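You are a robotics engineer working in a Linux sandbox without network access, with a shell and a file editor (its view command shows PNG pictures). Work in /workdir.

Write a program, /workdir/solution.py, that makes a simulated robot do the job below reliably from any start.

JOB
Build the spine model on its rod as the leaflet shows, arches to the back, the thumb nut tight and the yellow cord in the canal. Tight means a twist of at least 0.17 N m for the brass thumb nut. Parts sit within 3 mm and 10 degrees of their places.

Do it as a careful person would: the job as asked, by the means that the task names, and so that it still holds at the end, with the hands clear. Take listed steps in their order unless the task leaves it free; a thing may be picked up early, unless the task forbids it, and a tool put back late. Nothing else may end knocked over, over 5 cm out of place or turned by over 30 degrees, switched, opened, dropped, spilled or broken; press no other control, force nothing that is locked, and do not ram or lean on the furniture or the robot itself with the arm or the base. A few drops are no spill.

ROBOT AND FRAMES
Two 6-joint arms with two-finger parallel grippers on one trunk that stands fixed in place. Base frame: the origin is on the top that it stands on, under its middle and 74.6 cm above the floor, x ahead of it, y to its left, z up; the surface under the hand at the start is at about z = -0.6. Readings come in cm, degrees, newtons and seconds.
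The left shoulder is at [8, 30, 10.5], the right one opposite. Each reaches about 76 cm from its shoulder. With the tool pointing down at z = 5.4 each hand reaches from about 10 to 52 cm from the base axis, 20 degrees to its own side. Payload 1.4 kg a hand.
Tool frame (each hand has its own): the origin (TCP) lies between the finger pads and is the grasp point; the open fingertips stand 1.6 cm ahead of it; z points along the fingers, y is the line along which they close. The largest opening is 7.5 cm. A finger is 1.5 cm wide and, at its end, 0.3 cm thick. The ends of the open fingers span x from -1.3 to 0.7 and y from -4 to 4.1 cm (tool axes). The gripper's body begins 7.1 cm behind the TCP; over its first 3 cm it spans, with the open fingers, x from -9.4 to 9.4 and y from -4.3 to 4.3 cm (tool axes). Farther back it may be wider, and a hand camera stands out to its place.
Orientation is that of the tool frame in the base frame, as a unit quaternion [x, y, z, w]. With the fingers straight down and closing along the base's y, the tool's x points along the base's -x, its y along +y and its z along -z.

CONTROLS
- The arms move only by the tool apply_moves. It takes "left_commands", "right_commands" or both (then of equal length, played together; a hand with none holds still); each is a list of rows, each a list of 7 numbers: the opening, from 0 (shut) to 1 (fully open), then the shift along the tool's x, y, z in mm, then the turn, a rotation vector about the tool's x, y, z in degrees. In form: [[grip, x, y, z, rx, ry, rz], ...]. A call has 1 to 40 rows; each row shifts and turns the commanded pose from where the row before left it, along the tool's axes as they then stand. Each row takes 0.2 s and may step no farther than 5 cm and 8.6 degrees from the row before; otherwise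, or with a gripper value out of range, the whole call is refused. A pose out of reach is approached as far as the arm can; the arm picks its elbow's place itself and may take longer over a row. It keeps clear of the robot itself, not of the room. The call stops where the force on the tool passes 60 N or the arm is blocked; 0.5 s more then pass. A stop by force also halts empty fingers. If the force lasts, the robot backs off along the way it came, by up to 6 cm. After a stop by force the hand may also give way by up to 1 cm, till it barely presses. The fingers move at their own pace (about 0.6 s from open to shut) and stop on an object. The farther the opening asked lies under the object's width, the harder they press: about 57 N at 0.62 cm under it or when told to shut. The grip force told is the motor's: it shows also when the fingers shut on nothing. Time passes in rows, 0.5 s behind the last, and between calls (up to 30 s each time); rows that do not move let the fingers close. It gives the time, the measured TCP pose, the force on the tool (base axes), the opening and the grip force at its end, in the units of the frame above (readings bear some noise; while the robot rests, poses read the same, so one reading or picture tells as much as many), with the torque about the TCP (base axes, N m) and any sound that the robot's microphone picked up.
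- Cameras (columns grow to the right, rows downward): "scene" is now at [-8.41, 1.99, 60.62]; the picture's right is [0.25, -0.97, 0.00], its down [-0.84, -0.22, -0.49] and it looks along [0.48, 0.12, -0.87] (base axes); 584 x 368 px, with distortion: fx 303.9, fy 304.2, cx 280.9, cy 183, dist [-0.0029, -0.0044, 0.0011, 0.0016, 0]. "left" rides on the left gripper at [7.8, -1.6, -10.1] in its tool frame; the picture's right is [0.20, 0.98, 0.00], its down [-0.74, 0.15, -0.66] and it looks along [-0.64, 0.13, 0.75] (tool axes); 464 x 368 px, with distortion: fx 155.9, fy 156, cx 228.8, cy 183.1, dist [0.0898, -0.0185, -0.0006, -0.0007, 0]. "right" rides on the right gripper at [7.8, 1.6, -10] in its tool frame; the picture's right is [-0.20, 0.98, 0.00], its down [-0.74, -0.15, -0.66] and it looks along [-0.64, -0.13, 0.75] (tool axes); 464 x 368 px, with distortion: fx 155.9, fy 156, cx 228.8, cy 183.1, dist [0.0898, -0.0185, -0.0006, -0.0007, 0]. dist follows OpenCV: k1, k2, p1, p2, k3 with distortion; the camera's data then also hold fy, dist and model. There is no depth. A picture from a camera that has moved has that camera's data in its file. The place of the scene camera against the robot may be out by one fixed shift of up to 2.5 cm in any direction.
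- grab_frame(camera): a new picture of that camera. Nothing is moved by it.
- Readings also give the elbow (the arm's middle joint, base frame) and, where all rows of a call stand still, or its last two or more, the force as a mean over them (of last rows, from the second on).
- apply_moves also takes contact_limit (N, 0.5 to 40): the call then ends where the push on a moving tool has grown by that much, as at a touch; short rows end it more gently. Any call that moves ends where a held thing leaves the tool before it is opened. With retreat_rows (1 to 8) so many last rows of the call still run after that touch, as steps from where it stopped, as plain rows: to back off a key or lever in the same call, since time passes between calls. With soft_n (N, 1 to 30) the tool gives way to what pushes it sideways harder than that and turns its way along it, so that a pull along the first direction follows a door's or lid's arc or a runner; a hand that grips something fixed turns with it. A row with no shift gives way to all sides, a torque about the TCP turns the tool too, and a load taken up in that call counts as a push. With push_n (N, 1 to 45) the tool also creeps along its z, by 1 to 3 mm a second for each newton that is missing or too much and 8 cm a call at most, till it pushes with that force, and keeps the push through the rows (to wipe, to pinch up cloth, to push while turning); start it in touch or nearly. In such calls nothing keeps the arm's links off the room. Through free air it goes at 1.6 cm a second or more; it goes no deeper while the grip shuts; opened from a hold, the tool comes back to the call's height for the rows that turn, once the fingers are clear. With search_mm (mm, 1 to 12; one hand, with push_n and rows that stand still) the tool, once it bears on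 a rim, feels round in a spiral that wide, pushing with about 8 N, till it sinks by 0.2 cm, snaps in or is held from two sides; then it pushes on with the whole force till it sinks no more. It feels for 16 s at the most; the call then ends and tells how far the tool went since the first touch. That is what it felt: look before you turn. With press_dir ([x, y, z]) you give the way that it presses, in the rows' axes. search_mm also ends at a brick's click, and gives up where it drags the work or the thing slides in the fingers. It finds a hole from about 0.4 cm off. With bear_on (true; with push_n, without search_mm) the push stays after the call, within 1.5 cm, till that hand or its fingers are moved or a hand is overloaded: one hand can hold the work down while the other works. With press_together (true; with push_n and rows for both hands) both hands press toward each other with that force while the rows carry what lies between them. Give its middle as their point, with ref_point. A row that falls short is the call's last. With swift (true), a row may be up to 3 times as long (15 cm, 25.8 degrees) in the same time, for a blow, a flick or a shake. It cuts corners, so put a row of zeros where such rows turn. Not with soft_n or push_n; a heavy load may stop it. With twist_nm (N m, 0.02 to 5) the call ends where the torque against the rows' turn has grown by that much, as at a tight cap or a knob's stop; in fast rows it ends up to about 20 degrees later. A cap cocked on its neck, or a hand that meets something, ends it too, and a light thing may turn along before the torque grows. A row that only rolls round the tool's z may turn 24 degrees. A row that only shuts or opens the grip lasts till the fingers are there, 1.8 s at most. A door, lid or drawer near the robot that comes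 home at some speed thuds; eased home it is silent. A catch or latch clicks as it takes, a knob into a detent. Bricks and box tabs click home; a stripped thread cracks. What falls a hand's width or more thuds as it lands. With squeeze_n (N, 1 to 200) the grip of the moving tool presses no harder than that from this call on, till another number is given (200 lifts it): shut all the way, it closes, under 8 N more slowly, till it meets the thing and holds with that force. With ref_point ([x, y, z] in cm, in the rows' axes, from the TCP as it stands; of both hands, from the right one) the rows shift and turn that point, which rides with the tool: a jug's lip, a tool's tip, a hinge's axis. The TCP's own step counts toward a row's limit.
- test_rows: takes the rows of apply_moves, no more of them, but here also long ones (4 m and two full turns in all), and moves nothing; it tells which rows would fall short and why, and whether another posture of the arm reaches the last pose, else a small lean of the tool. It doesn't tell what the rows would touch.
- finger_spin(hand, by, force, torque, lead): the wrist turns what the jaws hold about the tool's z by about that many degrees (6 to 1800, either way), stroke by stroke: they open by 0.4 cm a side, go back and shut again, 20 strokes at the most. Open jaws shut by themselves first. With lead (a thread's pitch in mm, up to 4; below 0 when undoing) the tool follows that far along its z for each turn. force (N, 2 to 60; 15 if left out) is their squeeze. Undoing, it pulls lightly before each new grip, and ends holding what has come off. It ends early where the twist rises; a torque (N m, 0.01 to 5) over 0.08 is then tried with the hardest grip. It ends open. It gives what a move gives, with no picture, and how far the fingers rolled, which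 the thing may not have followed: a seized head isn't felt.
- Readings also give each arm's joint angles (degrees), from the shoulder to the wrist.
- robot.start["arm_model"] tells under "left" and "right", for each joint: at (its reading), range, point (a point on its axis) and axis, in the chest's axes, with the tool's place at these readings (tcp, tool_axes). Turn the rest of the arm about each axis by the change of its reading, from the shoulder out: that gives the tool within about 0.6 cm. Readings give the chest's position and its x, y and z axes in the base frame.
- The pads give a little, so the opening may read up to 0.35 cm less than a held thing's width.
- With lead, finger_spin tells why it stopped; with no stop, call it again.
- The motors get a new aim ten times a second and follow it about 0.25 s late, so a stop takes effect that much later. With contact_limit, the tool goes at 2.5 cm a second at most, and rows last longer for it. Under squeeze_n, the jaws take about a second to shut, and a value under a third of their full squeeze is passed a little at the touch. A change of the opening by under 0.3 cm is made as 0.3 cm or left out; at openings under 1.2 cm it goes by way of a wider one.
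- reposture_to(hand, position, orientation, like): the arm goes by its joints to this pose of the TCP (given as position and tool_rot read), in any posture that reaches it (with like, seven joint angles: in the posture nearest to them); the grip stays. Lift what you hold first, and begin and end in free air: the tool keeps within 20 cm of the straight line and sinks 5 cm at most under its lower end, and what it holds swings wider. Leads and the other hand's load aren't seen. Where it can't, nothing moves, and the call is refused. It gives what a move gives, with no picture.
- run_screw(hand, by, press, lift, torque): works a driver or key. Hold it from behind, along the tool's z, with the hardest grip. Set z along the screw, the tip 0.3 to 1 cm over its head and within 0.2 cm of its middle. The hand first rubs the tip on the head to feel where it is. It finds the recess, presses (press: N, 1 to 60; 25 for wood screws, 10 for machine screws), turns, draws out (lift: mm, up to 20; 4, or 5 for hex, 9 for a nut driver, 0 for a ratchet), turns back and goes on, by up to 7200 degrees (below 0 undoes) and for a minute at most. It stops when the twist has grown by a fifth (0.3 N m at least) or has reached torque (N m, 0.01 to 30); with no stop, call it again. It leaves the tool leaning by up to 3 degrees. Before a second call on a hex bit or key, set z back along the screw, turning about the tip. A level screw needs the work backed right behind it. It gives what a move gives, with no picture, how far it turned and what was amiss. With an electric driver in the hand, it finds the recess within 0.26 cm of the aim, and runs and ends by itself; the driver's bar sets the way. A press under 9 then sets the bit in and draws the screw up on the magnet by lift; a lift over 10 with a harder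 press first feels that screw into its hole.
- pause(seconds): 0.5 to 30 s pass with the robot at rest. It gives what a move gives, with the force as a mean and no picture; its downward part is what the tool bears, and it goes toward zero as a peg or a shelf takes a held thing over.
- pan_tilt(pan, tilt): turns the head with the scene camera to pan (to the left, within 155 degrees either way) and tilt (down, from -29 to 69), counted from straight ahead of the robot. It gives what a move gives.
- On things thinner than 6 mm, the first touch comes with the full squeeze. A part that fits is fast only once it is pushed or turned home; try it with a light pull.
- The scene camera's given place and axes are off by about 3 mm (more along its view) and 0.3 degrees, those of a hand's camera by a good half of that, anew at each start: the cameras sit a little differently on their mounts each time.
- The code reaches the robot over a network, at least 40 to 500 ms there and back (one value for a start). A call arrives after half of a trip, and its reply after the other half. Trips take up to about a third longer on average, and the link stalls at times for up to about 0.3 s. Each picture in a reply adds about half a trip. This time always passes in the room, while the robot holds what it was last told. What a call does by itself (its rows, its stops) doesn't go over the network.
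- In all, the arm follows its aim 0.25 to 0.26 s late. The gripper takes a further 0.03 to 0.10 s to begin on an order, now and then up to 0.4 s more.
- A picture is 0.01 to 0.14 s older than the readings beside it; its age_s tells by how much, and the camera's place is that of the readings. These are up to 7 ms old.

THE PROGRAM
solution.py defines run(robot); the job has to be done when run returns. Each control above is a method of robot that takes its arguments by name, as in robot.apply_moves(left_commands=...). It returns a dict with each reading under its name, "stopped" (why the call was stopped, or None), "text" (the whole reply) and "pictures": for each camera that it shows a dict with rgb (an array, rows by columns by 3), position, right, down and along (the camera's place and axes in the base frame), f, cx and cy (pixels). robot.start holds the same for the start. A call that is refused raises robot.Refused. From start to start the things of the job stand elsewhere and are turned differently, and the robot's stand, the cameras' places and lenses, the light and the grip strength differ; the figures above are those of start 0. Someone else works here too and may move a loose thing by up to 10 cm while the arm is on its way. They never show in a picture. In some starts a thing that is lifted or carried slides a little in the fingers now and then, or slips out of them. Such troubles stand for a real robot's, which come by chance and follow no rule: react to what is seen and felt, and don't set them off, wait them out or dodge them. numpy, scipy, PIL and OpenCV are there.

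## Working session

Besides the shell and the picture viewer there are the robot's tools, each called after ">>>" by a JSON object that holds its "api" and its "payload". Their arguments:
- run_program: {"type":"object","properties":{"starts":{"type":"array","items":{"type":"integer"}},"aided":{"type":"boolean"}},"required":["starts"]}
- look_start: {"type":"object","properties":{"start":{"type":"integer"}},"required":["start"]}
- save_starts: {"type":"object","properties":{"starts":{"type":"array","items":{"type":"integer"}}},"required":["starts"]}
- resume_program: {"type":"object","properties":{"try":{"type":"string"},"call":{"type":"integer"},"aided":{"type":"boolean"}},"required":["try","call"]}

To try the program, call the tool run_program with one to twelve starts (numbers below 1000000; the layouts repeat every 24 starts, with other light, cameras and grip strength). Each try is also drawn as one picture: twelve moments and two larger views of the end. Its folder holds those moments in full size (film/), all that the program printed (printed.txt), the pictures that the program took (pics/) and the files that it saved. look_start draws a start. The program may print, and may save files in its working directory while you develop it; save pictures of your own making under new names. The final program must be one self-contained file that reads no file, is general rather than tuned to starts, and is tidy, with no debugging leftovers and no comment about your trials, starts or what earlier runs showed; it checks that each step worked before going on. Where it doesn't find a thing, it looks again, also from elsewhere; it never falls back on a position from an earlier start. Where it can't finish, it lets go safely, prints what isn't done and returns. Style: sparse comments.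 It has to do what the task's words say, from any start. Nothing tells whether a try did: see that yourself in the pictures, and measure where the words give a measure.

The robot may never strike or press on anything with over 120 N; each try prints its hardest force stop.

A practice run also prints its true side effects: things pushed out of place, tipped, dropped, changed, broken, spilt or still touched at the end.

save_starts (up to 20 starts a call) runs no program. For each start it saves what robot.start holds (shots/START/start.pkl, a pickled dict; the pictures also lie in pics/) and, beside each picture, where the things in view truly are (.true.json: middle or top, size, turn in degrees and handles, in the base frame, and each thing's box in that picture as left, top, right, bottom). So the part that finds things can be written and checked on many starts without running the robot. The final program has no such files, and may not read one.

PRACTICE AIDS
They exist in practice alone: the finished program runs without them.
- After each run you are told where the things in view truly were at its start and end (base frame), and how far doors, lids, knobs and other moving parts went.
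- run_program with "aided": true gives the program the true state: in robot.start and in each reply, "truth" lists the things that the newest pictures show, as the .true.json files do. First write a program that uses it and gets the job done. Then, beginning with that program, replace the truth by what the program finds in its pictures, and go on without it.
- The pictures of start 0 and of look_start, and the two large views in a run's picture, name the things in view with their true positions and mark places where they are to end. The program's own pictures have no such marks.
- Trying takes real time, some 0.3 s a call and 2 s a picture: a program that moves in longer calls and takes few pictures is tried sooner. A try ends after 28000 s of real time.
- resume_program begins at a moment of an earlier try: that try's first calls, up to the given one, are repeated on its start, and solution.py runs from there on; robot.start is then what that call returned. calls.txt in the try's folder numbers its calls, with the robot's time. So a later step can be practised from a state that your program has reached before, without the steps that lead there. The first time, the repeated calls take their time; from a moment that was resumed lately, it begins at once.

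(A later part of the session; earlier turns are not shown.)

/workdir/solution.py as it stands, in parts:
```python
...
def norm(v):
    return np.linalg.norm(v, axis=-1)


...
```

```bash
cd /workdir && ls runs/069_start374 runs/069_start374/film && sed -n 1700,2005p solution.py
```

```text
< truncated lines 107-118 >
...ack, refind rod if found >.35 off, thud check
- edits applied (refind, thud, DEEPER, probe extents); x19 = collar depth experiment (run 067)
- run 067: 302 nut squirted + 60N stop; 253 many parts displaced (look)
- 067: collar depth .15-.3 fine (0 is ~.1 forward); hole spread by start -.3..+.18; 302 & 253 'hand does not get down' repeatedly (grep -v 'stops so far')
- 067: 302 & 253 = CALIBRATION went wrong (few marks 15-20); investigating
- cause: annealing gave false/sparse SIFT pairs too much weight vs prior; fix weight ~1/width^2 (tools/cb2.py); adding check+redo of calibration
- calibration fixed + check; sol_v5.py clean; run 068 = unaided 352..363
runs/069_start374:
calls.txt
film
film.png
pics
printed.txt
solution.py

runs/069_start374/film:
00_0s.png
01_88s.png
02_219s.png
03_366s.png
04_535s.png
05_659s.png
06_770s.png
07_902s.png
08_990s.png
09_1158s.png
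10_1300s.png
11_1369s.png
                self.turn_over()
            else:
                return
        raise Trouble(f"the {kind} does not come to hand")


ORDER = [kind for colour in TIPS for kind in ("disc", colour)] + ["collar", "nut"]
THREAD_TOP, NUT_TOP, FLANGE_SEAT = 26.3, 27.05, 24.45
# how far behind the rod the cord belongs, and where its flange just clears the nut
CORD_PLACE, FLANGE_CLEAR = 2.8, 2.38
# twists as felt through the joints: surely tight enough, and at the nut's firm stop
TIGHT, SNUG = 0.26, 0.38


class Builder(Handler):
    """Builds the spine."""

    troubled = False

    @property
    def top(self):
        return SACRUM_TOP + sum(t.shape.height for t in self.stack()[1:])

    def prepare(self):
        views = self.survey()
        self.builder = min(self.arms, key=lambda arm: norm(arm.chain.base - self.stand.p + 12 * heading(self.stand.yaw)))
        views += self.dance(self.other(self.builder), 7) + self.dance(self.builder, 8)
        self.calibrate(views, (5.5, 3))
        self.find_rod(calibrate=True)

    def find_rod(self, calibrate=False, noise=0.0):
        arm, stand = self.builder, self.stand
        side = bearing(stand.p - arm.chain.base) - 35 * arm.chain.mirror
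        yaw, tilt, back, z = np.array([(stand.yaw, 25, 10, 15), (stand.yaw, 52, 7, 19), (stand.yaw, 52, 7, 29),
                                       (side, 45, 8, 28), (side, 30, 10, 17)]).T
        q = arm.chain.joints(stand.p - heading(yaw) * back[:, None] + np.outer(z, UP), attitude(yaw, tilt))
        views = self.tour(arm, q[self.gaps(arm, q, self.world.obstacles()) > 1.5])
        if calibrate:
            self.calibrate(views, (1.5,))
            self.world.revise(self.calibration.views)
        elif views:
            found = strongest(locate(view, self.world.mask_for(view, stand), stand, 3, 16) for view in views)
            if found.score > SURE:
                self.shift_stack(found.p, found.yaw, 0.3)
        if self.top < 20:
            piece = max(self.top + 1, 14), BAR_TOP - 0.8
        elif self.top < THREAD_TOP:
            piece = max(self.top, BAR_TOP) + 0.2, ROD_TOP - 0.2, 0.25
        else:
            piece = *self.world.all("collar")[0].p[2] + np.array([0.15, 0.8]), SHAPES["collar"].radius
        if len(views) > 1:
            self.shift_stack(rod_place(views, stand.p, stand.yaw, *piece), stand.yaw, noise)
        self.rod_known = True

    def upright(self, z):
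        """The tool's axes with the held part at height z; low down, the gripper leans clear of the rod."""
        return attitude(self.stand.yaw, np.interp(z, (15, 21), (55, self.held.grip.tilt)))

    def probe(self, point, rot, offset, tolerance, depth):
        """Let a point of the tool down onto this place; give how far it sinks in."""
        arm = self.builder
        arm.hover(point + 0.4 * UP, rot, offset, tolerance)
        arm.shift((point[2] - depth - arm.carried(offset)[2]) * UP, step=0.3)
        return point[2] - arm.carried(offset)[2]

    def thread(self):
        """Feel for the pin with the held part's hole, always at the likeliest place that is left."""
        arm, held = self.builder, self.held
        catch, short, count = (0.1, 0.12, 20) if held.thing.kind in ("collar", "nut") else (0.2, 0.05, 7)
        rot = self.upright(ROD_TOP)
        self.travel(arm, arm.chain.joints(self.stand.p + (ROD_TOP + 2.5) * UP - rot @ held.offset, rot))
        self.rod_known = False
        self.refresh()
        steps = np.arange(-25, 26) * catch / 6
        spots = vec(steps, steps[:, None], 0)
        chance = (1 + (steps[:, None] / (0.2 + catch)) ** 2) ** -3 / (1 + (steps / (0.1 + catch)) ** 2)
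        spots = spots @ turn(2, -self.stand.yaw) + self.stand.p - short * heading(bearing(self.stand.p - arm.chain.base))
        for _ in range(count):
            spot = spots.reshape(-1, 3)[ndimage.gaussian_filter(chance, 3, mode="constant").argmax()]
            depth = self.probe(spot + ROD_TOP * UP, rot, held.offset, 0.06 + catch / 4, 0.9)
            if depth < -0.5 or not self.holding():
                raise Trouble(f"the {held.thing.kind} has slid in the fingers")
            if 0.3 < depth < 0.7:
                arm.shift(-0.6 * UP, step=0.3)
            if arm.carried(held.offset)[2] < ROD_TOP - 0.7:
                self.rod_known = norm((arm.carried(held.offset) - self.stand.p)[:2]) < 0.35
                return
            felt = np.linspace(spot, arm.carried(held.offset), 4)[:, None, None]
            chance *= 1 - 0.92 * np.exp(-(norm((spots - felt)[..., :2]).min(0) / catch) ** 4)
            arm.shift(1.5 * UP)
        raise Trouble(f"the {held.thing.kind} does not find the rod")

    def slide(self, seat):
        """Guide the held part down the rod to its seat, in stages."""
        arm, offset = self.builder, self.held.offset
        p, rot = arm.target()
        point = p + rot @ offset
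        z = arm.carried(offset)[2]
        lag = point[2] - z
        while z > seat:
            z = max(seat, z - (3 if z > BAR_TOP else 6))
            rot = self.upright(z)
            arm.line(vec(*point[:2], z + lag) - rot @ offset, rot, step=0.9)
            if arm.carried(offset)[2] > z + 0.9:
                raise Trouble(f"the {self.held.thing.kind} sticks on the rod")

    def mount(self, kind, layer):
        if len(self.stack()) > layer:
            return
        if not self.rod_known:
            self.find_rod()
        self.fetch(kind)
        self.thread()
        for _ in range(4):
            try:
                if self.holding():
                    self.slide(THREAD_TOP - 0.3 if kind == "nut" else self.top - 0.15)
                break
            except Trouble as trouble:
                self.rod_known = False
                # once on the flat bar, a part would jam if it were pulled back up
                if self.holding() and self.builder.carried(self.held.offset)[2] > BAR_TOP - 1:
                    raise
                print(f"Trouble: {trouble}")
        thing, seated = self.held.thing, self.holding()
        self.release(self.stand.p + self.top * UP, self.stand.yaw)
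        if seated and "thud" in self.builder.reply["text"]:
            self.world.things.remove(thing)
            self.fallen.add(kind)
            self.rod_known = False
            raise Trouble(f"the {kind} fell beside the rod")
        self.builder.shift(UP - 5 * heading(self.stand.yaw))

    def wind(self, grip, yaw, **options):
        """Turn the hand about the rod to this heading."""
        now = bearing(self.builder.target()[1][:, 2])
        yaws = np.linspace(now, yaw, int(abs(now - yaw) / 7.7) + 2)[1:]
        self.builder.follow(grip.joints(self.world.all("nut")[0].p, yaws), **options)

    def grasp_nut(self, grip):
        self.builder.jaws(0, squeeze_n=200)
        if abs(self.builder.opening - grip.width) > 0.6:
            raise Trouble("the fingers missed the nut")

    def twist(self):
        """The torque about the rod that the hand bears at rest."""
        arm = self.builder
        arm.read(self.robot.pause(seconds=0.5))
        lever = (arm.pose()[0] - self.stand.p) / 100
        return (arm.reply[arm.side + "_wrist_torque"] + np.cross(lever, arm.reply[arm.side + "_ft_force"]))[2]

    def stroke(self, grip, first, last, limit):
        """Spin the nut on through one long stroke; tell whether it resisted."""
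        arm, resisted = self.builder, False
        self.wind(grip, first)
        self.grasp_nut(grip)
        try:
            self.wind(grip, last, twist_nm=limit)
        except Trouble as trouble:
            resisted = "torque" in str(trouble)
            if not resisted:
                raise
        arm.jaws(grip.opening)
        arm.sync()
        return resisted

    def snug(self, grip, yaw):
        """Turn the nut in small steps, pressing the stand down by it; give the twists beyond the joints' friction."""
        arm, nut = self.builder, self.world.all("nut")[0]
        self.wind(grip, yaw + 31)
        self.wind(grip, yaw + 24)
        friction, felt = self.twist(), [0]
        self.grasp_nut(grip)
        for step in range(24, -28, -3):
            arm.bear(grip.joints(nut.p, yaw + step), nut.p, -10 * UP, -np.clip(felt[-1], 0, TIGHT) * UP)
            felt.append(self.twist() - friction)
            if felt[-1] > SNUG or sum(np.greater(felt, TIGHT)) > 7:
                break
        arm.send([arm.q])
        arm.jaws(grip.opening)
        arm.sync()
        return felt

    def tighten(self):
        """Spin the nut down clockwise until it resists, then draw it tight."""
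        arm, nut = self.builder, self.world.all("nut")[0]
        grip = Grip(arm, "nut", 0, 55, floor=0.15)
        grip.place[0] += 0.15  # the pads cover the whole of two flats
        yaw = bearing(nut.p - arm.chain.base)
        yaws = yaw + 7.6 * np.arange(7, -8, -1)
        path = grip.joints(nut.p, yaws)
        yaws = yaws[(arm.chain.room(path) > 4) & (self.gaps(arm, path, self.world.obstacles(*self.stack())) > 0.3)]
        arm.grip = grip.opening / Arm.SPAN
        self.travel(arm, grip.joints(nut.p + UP - 4 * heading(yaw), yaw))
        arm.line(*grip.pose(nut.p, yaw))
        twists = [0]
        for _ in range(45):
            if self.stroke(grip, yaws[0], yaws[-1], min(0.2 + 0.0015 * len(twists), 0.35)):
                twists += self.snug(grip, yaw)
            if twists[-1] > SNUG or sum(np.greater(twists, TIGHT)) > 7:
                break
        else:
            raise Trouble("the nut does not get tight")
        arm.line(*grip.pose(nut.p + UP - 4 * heading(yaw), yaw))

    def gauge(self, rot, flange):
        """Feel how far behind the rod the cord's flange slips past the nut."""
        arm, back = self.builder, heading(self.stand.yaw)
        near, far, aim = 1.0, 4.2, FLANGE_CLEAR + 0.1
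        for _ in range(8):
            passed = self.probe(self.stand.p + aim * back + (NUT_TOP + 0.15) * UP, rot, flange, 0.1, 0.6) > 0.35
            at = (arm.carried(flange) - self.stand.p) @ back
            near, far = (near, min(far, at)) if passed else (max(near, at), far)
            arm.shift(1.3 * UP)
            if far - near < 0.2:
                return (near + far) / 2
            aim += np.clip((near + far) / 2 - at, -0.25, 0.25)
        raise Trouble("the cord's flange does not find the nut's edge")

    def insert_cord(self):
        self.refresh()
        self.find_rod(noise=0.1)
        self.fetch("cord")
        arm, held, stand, back = self.builder, self.held, self.stand, heading(self.stand.yaw)
        seat = stand.p + CORD_PLACE * back + FLANGE_SEAT * UP
        flange, along = held.offset + held.axes @ (1.2 * UP), held.axes @ turn(1, CORD_SLOPE)[:, 0]
        rot = attitude(stand.yaw, np.degrees(np.arctan2(along[0], along[2])))

        def check(height):
            if arm.carried(flange)[2] > seat[2] + height + 0.6:
                raise Trouble("the cord sticks in the canal")

        self.travel(arm, arm.chain.joints(seat + 10 * UP - rot @ flange, rot))
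        arm.hover(seat + 8 * UP - 0.2 * back, rot, flange, 0.12)
        for height in (5.5, 3.8):
            arm.shift((seat[2] + height - arm.carried(flange)[2]) * UP, step=0.6)
            check(height)
        flange = flange + (FLANGE_CLEAR - self.gauge(rot, flange)) * back @ rot
        arm.hover(seat + 1.7 * UP, rot, flange, 0.07)
        check(1.7)
        self.release(seat, stand.yaw, 0.9)
        arm.shift(3 * UP, step=0.8)

    def lay_cord(self):
        if self.stack()[-1].kind != "cord":
            self.insert_cord()
        self.rest()
        cord, view = self.stack()[-1], self.scene()
        knob = cv2.getRectSubPix(view.rgb, (7, 3), view.project(cord.p + 1.8 * UP).tolist()) + 1.0
        if np.percentile(knob[..., 2] / knob[..., 1], 25) > 0.86:
            self.world.things.remove(cord)
            raise Trouble("the cord's yellow knob does not show above the canal")

    def withdraw(self, arm):
        """Move a hand clear of the rod and the table."""
        arm.sync()
        p, rot = arm.pose()
        at_rod = norm((p - self.stand.p)[:2]) < 4.5 and p[2] > SACRUM_TOP
        if at_rod and self.held:
            lowest = (self.held.balls()[:, :3] @ rot[2]).min()
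            arm.shift(max(ROD_TOP + 1.5 - lowest - p[2], 0) * UP, step=0.9)
        elif at_rod and self.top < THREAD_TOP:
            arm.shift(UP - 5 * unit(rot[:, 2] * [1, 1, 0]))
        elif at_rod or p[2] < 6:
            arm.rise(RISE + 1)

    def recover(self):
        """Get the hands clear after a step went wrong, and set down what they still hold."""
        if self.held and not self.holding():
            self.fallen.add(self.held.thing.kind)
            self.held = None
        for arm in self.arms:
            arm.bias = np.zeros(3)
            if self.builder and abs(arm.q - PARK).max() > 3:
                self.failed.append((arm, arm.q))
                if not self.held:
                    arm.jaws(arm.opening + 1.2)
                self.withdraw(arm)
        if self.held:
            self.put(*self.easiest_spot(self.held.grip))
        if self.builder:
            self.rest()

    def attempt(self, step, *arguments):
        for _ in range(8):
            try:
                if self.troubled:
                    self.recover()
                self.troubled = False
                step(*arguments)
                return True
            except Exception as trouble:
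                self.troubled = True
                print(f"Trouble: {trouble}")
        return False


def run(robot):
    job = Builder(robot)
    steps = [("finding the parts", job.prepare),
             *[(f"mounting the {kind}", job.mount, kind, layer) for layer, kind in enumerate(ORDER, 1)],
             ("tightening the nut", job.tighten), ("laying the cord", job.lay_cord)]
    while steps and job.attempt(*steps[0][1:]):
        del steps[0]
    undone = [step[0] for step in steps] + ([] if job.attempt(job.rest) else ["parking the hands"])
    print(f"Not done: {', '.join(undone)}." if undone else "The model is built.")
```

View /workdir/runs/069_start374/film.png

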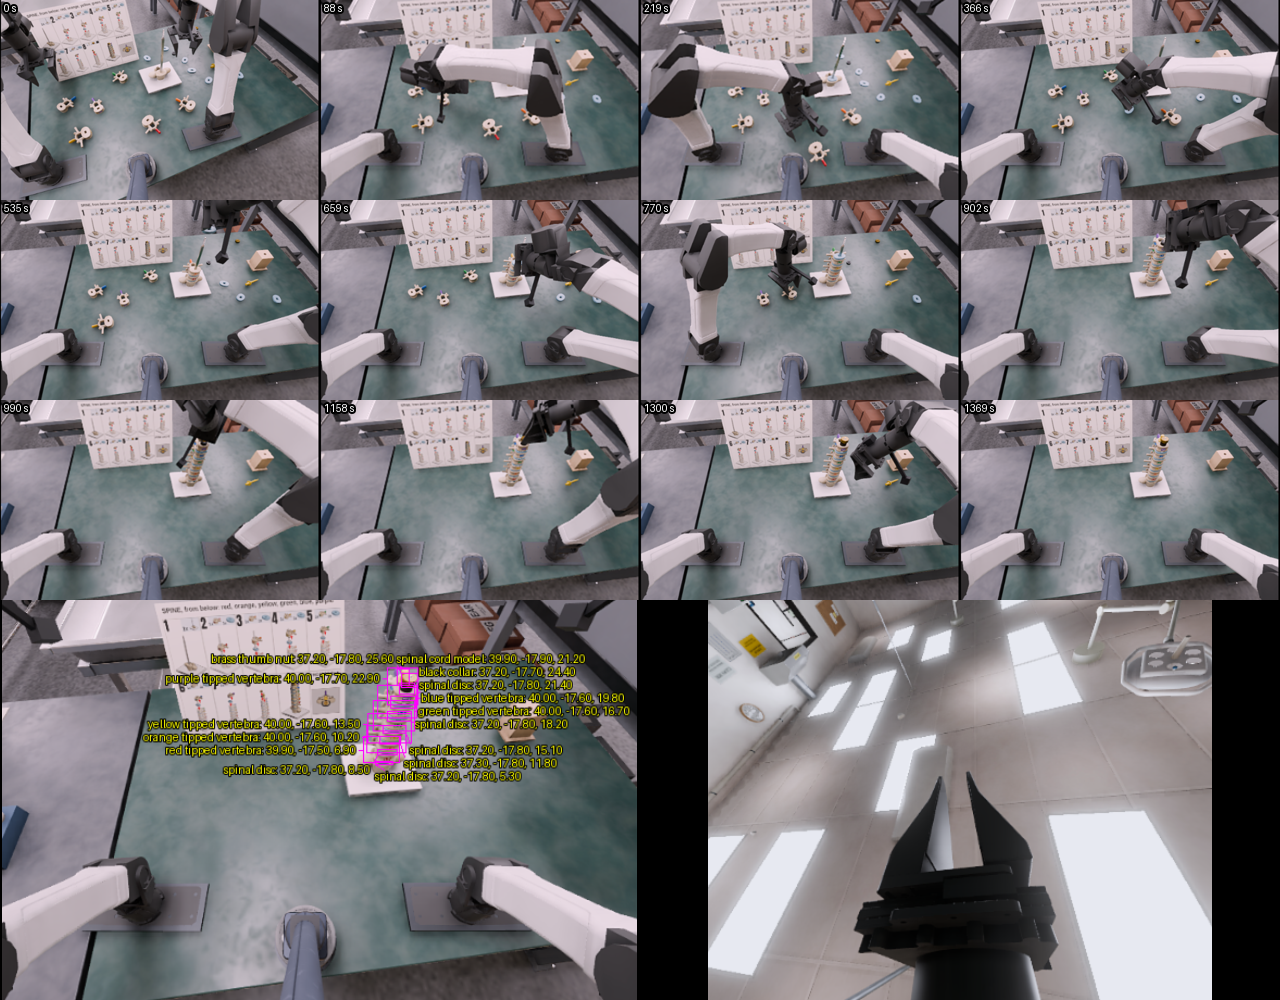

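```bash
cd /workdir && cat > /tmp/m.py <<'E'
import numpy as np
# start: rod xy, stand yaw (start truth or lowest disc), lowest disc yaw, cord xy, worst vertebra yaw
D={364:((34.4,20.73),-90,-90,(37.3,20.8),-94),365:((34.38,14.08),-97,-97,(37.1,13.5),-93),366:((36.7,17.26),-97,-97,(39.6,17.2),-95),
367:((37.4,-18.6),-84,-84,(40.3,-18.4),-85),368:((35.28,11.0),-102,-102,(38.1,10.4),-107),369:((35.5,10.38),-104,-104,(38.3,9.9),-105),
370:((33.27,14.9),-100,-100,(36.2,14.5),-103),371:((35.02,-8.78),-88,-88,(38.0,-8.8),-89),372:((32.7,21.5),-86,-87,(35.6,21.7),-83),
373:((34.23,15.15),-100,-100,(37.0,14.9),-103),374:((37.22,-17.8),-83,-85,(39.9,-17.9),-87),375:((36.53,-12.42),-83,-83,(39.4,-12.1),-84)}
h=lambda y:np.array([np.cos(np.radians(y+90)),np.sin(np.radians(y+90))])
for k,(r,y0,y1,c,v) in D.items():
    print(k,'cord mm',[round(10*np.linalg.norm(np.array(c)-r-2.8*h(y)),1) for y in (y0,y1)],'vertebra deg',v-y0,'mm',round(28*abs(np.radians(v-y0)),1))
E
python3 /tmp/m.py
for d in runs/068_* runs/069_*; do echo "$d slips=$(grep -c 'left the tool' $d/printed.txt) thuds=$(grep -c -i thud $d/calls.txt) other=$(grep Trouble $d/printed.txt | grep -v 'left the tool' | tr '\n' '|' | cut -c1-120)"; done
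head -c 600 runs/069_start374/calls.txt; echo; cmp solution.py runs/069_start374/solution.py && echo same
```

```text
364 cord mm [np.float64(1.2), np.float64(1.2)] vertebra deg -4 mm 2.0
365 cord mm [np.float64(2.5), np.float64(2.5)] vertebra deg 4 mm 2.0
366 cord mm [np.float64(3.1), np.float64(3.1)] vertebra deg 2 mm 1.0
367 cord mm [np.float64(1.5), np.float64(1.5)] vertebra deg -1 mm 0.5
368 cord mm [np.float64(0.8), np.float64(0.8)] vertebra deg -5 mm 2.4
369 cord mm [np.float64(2.1), np.float64(2.1)] vertebra deg -1 mm 0.5
370 cord mm [np.float64(1.9), np.float64(1.9)] vertebra deg -3 mm 1.5
371 cord mm [np.float64(2.2), np.float64(2.2)] vertebra deg -1 mm 0.5
372 cord mm [np.float64(1.1), np.float64(1.2)] vertebra deg 3 mm 1.5
373 cord mm [np.float64(2.4), np.float64(2.4)] vertebra deg -3 mm 1.5
374 cord mm [np.float64(4.5), np.float64(3.6)] vertebra deg -4 mm 2.0
375 cord mm [np.float64(0.9), np.float64(0.9)] vertebra deg -1 mm 0.5
runs/068_start352 slips=1 thuds=0 other=
runs/068_start353 slips=2 thuds=0 other=
runs/068_start354 slips=0 thuds=0 other=
runs/068_start355 slips=0 thuds=0 other=
runs/068_start356 slips=0 thuds=0 other=Trouble: the right arm stopped: fell short|
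runs/068_start357 slips=0 thuds=0 other=
runs/068_start358 slips=0 thuds=0 other=Trouble: the fingers missed the disc|
runs/068_start359 slips=0 thuds=0 other=
runs/068_start360 slips=0 thuds=0 other=Trouble: the blue sticks on the rod|Trouble: the fingers missed the blue|
runs/068_start361 slips=0 thuds=0 other=
runs/068_start362 slips=0 thuds=0 other=
runs/068_start363 slips=0 thuds=0 other=
runs/069_start364 slips=1 thuds=0 other=
runs/069_start365 slips=0 thuds=0 other=
runs/069_start366 slips=1 thuds=0 other=
runs/069_start367 slips=0 thuds=0 other=
runs/069_start368 slips=1 thuds=0 other=
runs/069_start369 slips=0 thuds=0 other=Trouble: the left arm stopped: fell short|
runs/069_start370 slips=0 thuds=0 other=
runs/069_start371 slips=0 thuds=0 other=
runs/069_start372 slips=0 thuds=0 other=
runs/069_start373 slips=0 thuds=0 other=
runs/069_start374 slips=2 thuds=0 other=Trouble: the red sticks on the rod|
runs/069_start375 slips=0 thuds=0 other=
1 0.8 s reposture_to
2 5.4 s apply_moves
3 6.3 s reposture_to
4 10.9 s apply_moves
5 12.7 s pan_tilt
6 12.9 s grab_frame
7 15.0 s pan_tilt
8 15.2 s grab_frame
9 16.9 s pan_tilt
10 17.1 s grab_frame
11 50.0 s apply_moves
12 50.1 s grab_frame
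13 52.7 s apply_moves
14 52.8 s grab_frame
15 55.7 s apply_moves
16 55.9 s grab_frame
17 59.6 s apply_moves
18 59.8 s grab_frame
19 62.3 s apply_moves
20 62.5 s grab_frame
21 64.4 s apply_moves
22 64.5 s grab_frame
23 66.4 s apply_moves
24 66.6 s grab_frame
25 70.1 s apply_moves
26 73.1 s apply_moves
27 73.2 s grab_frame
28 75.6 s apply_moves
29 75.7 s grab
same
```

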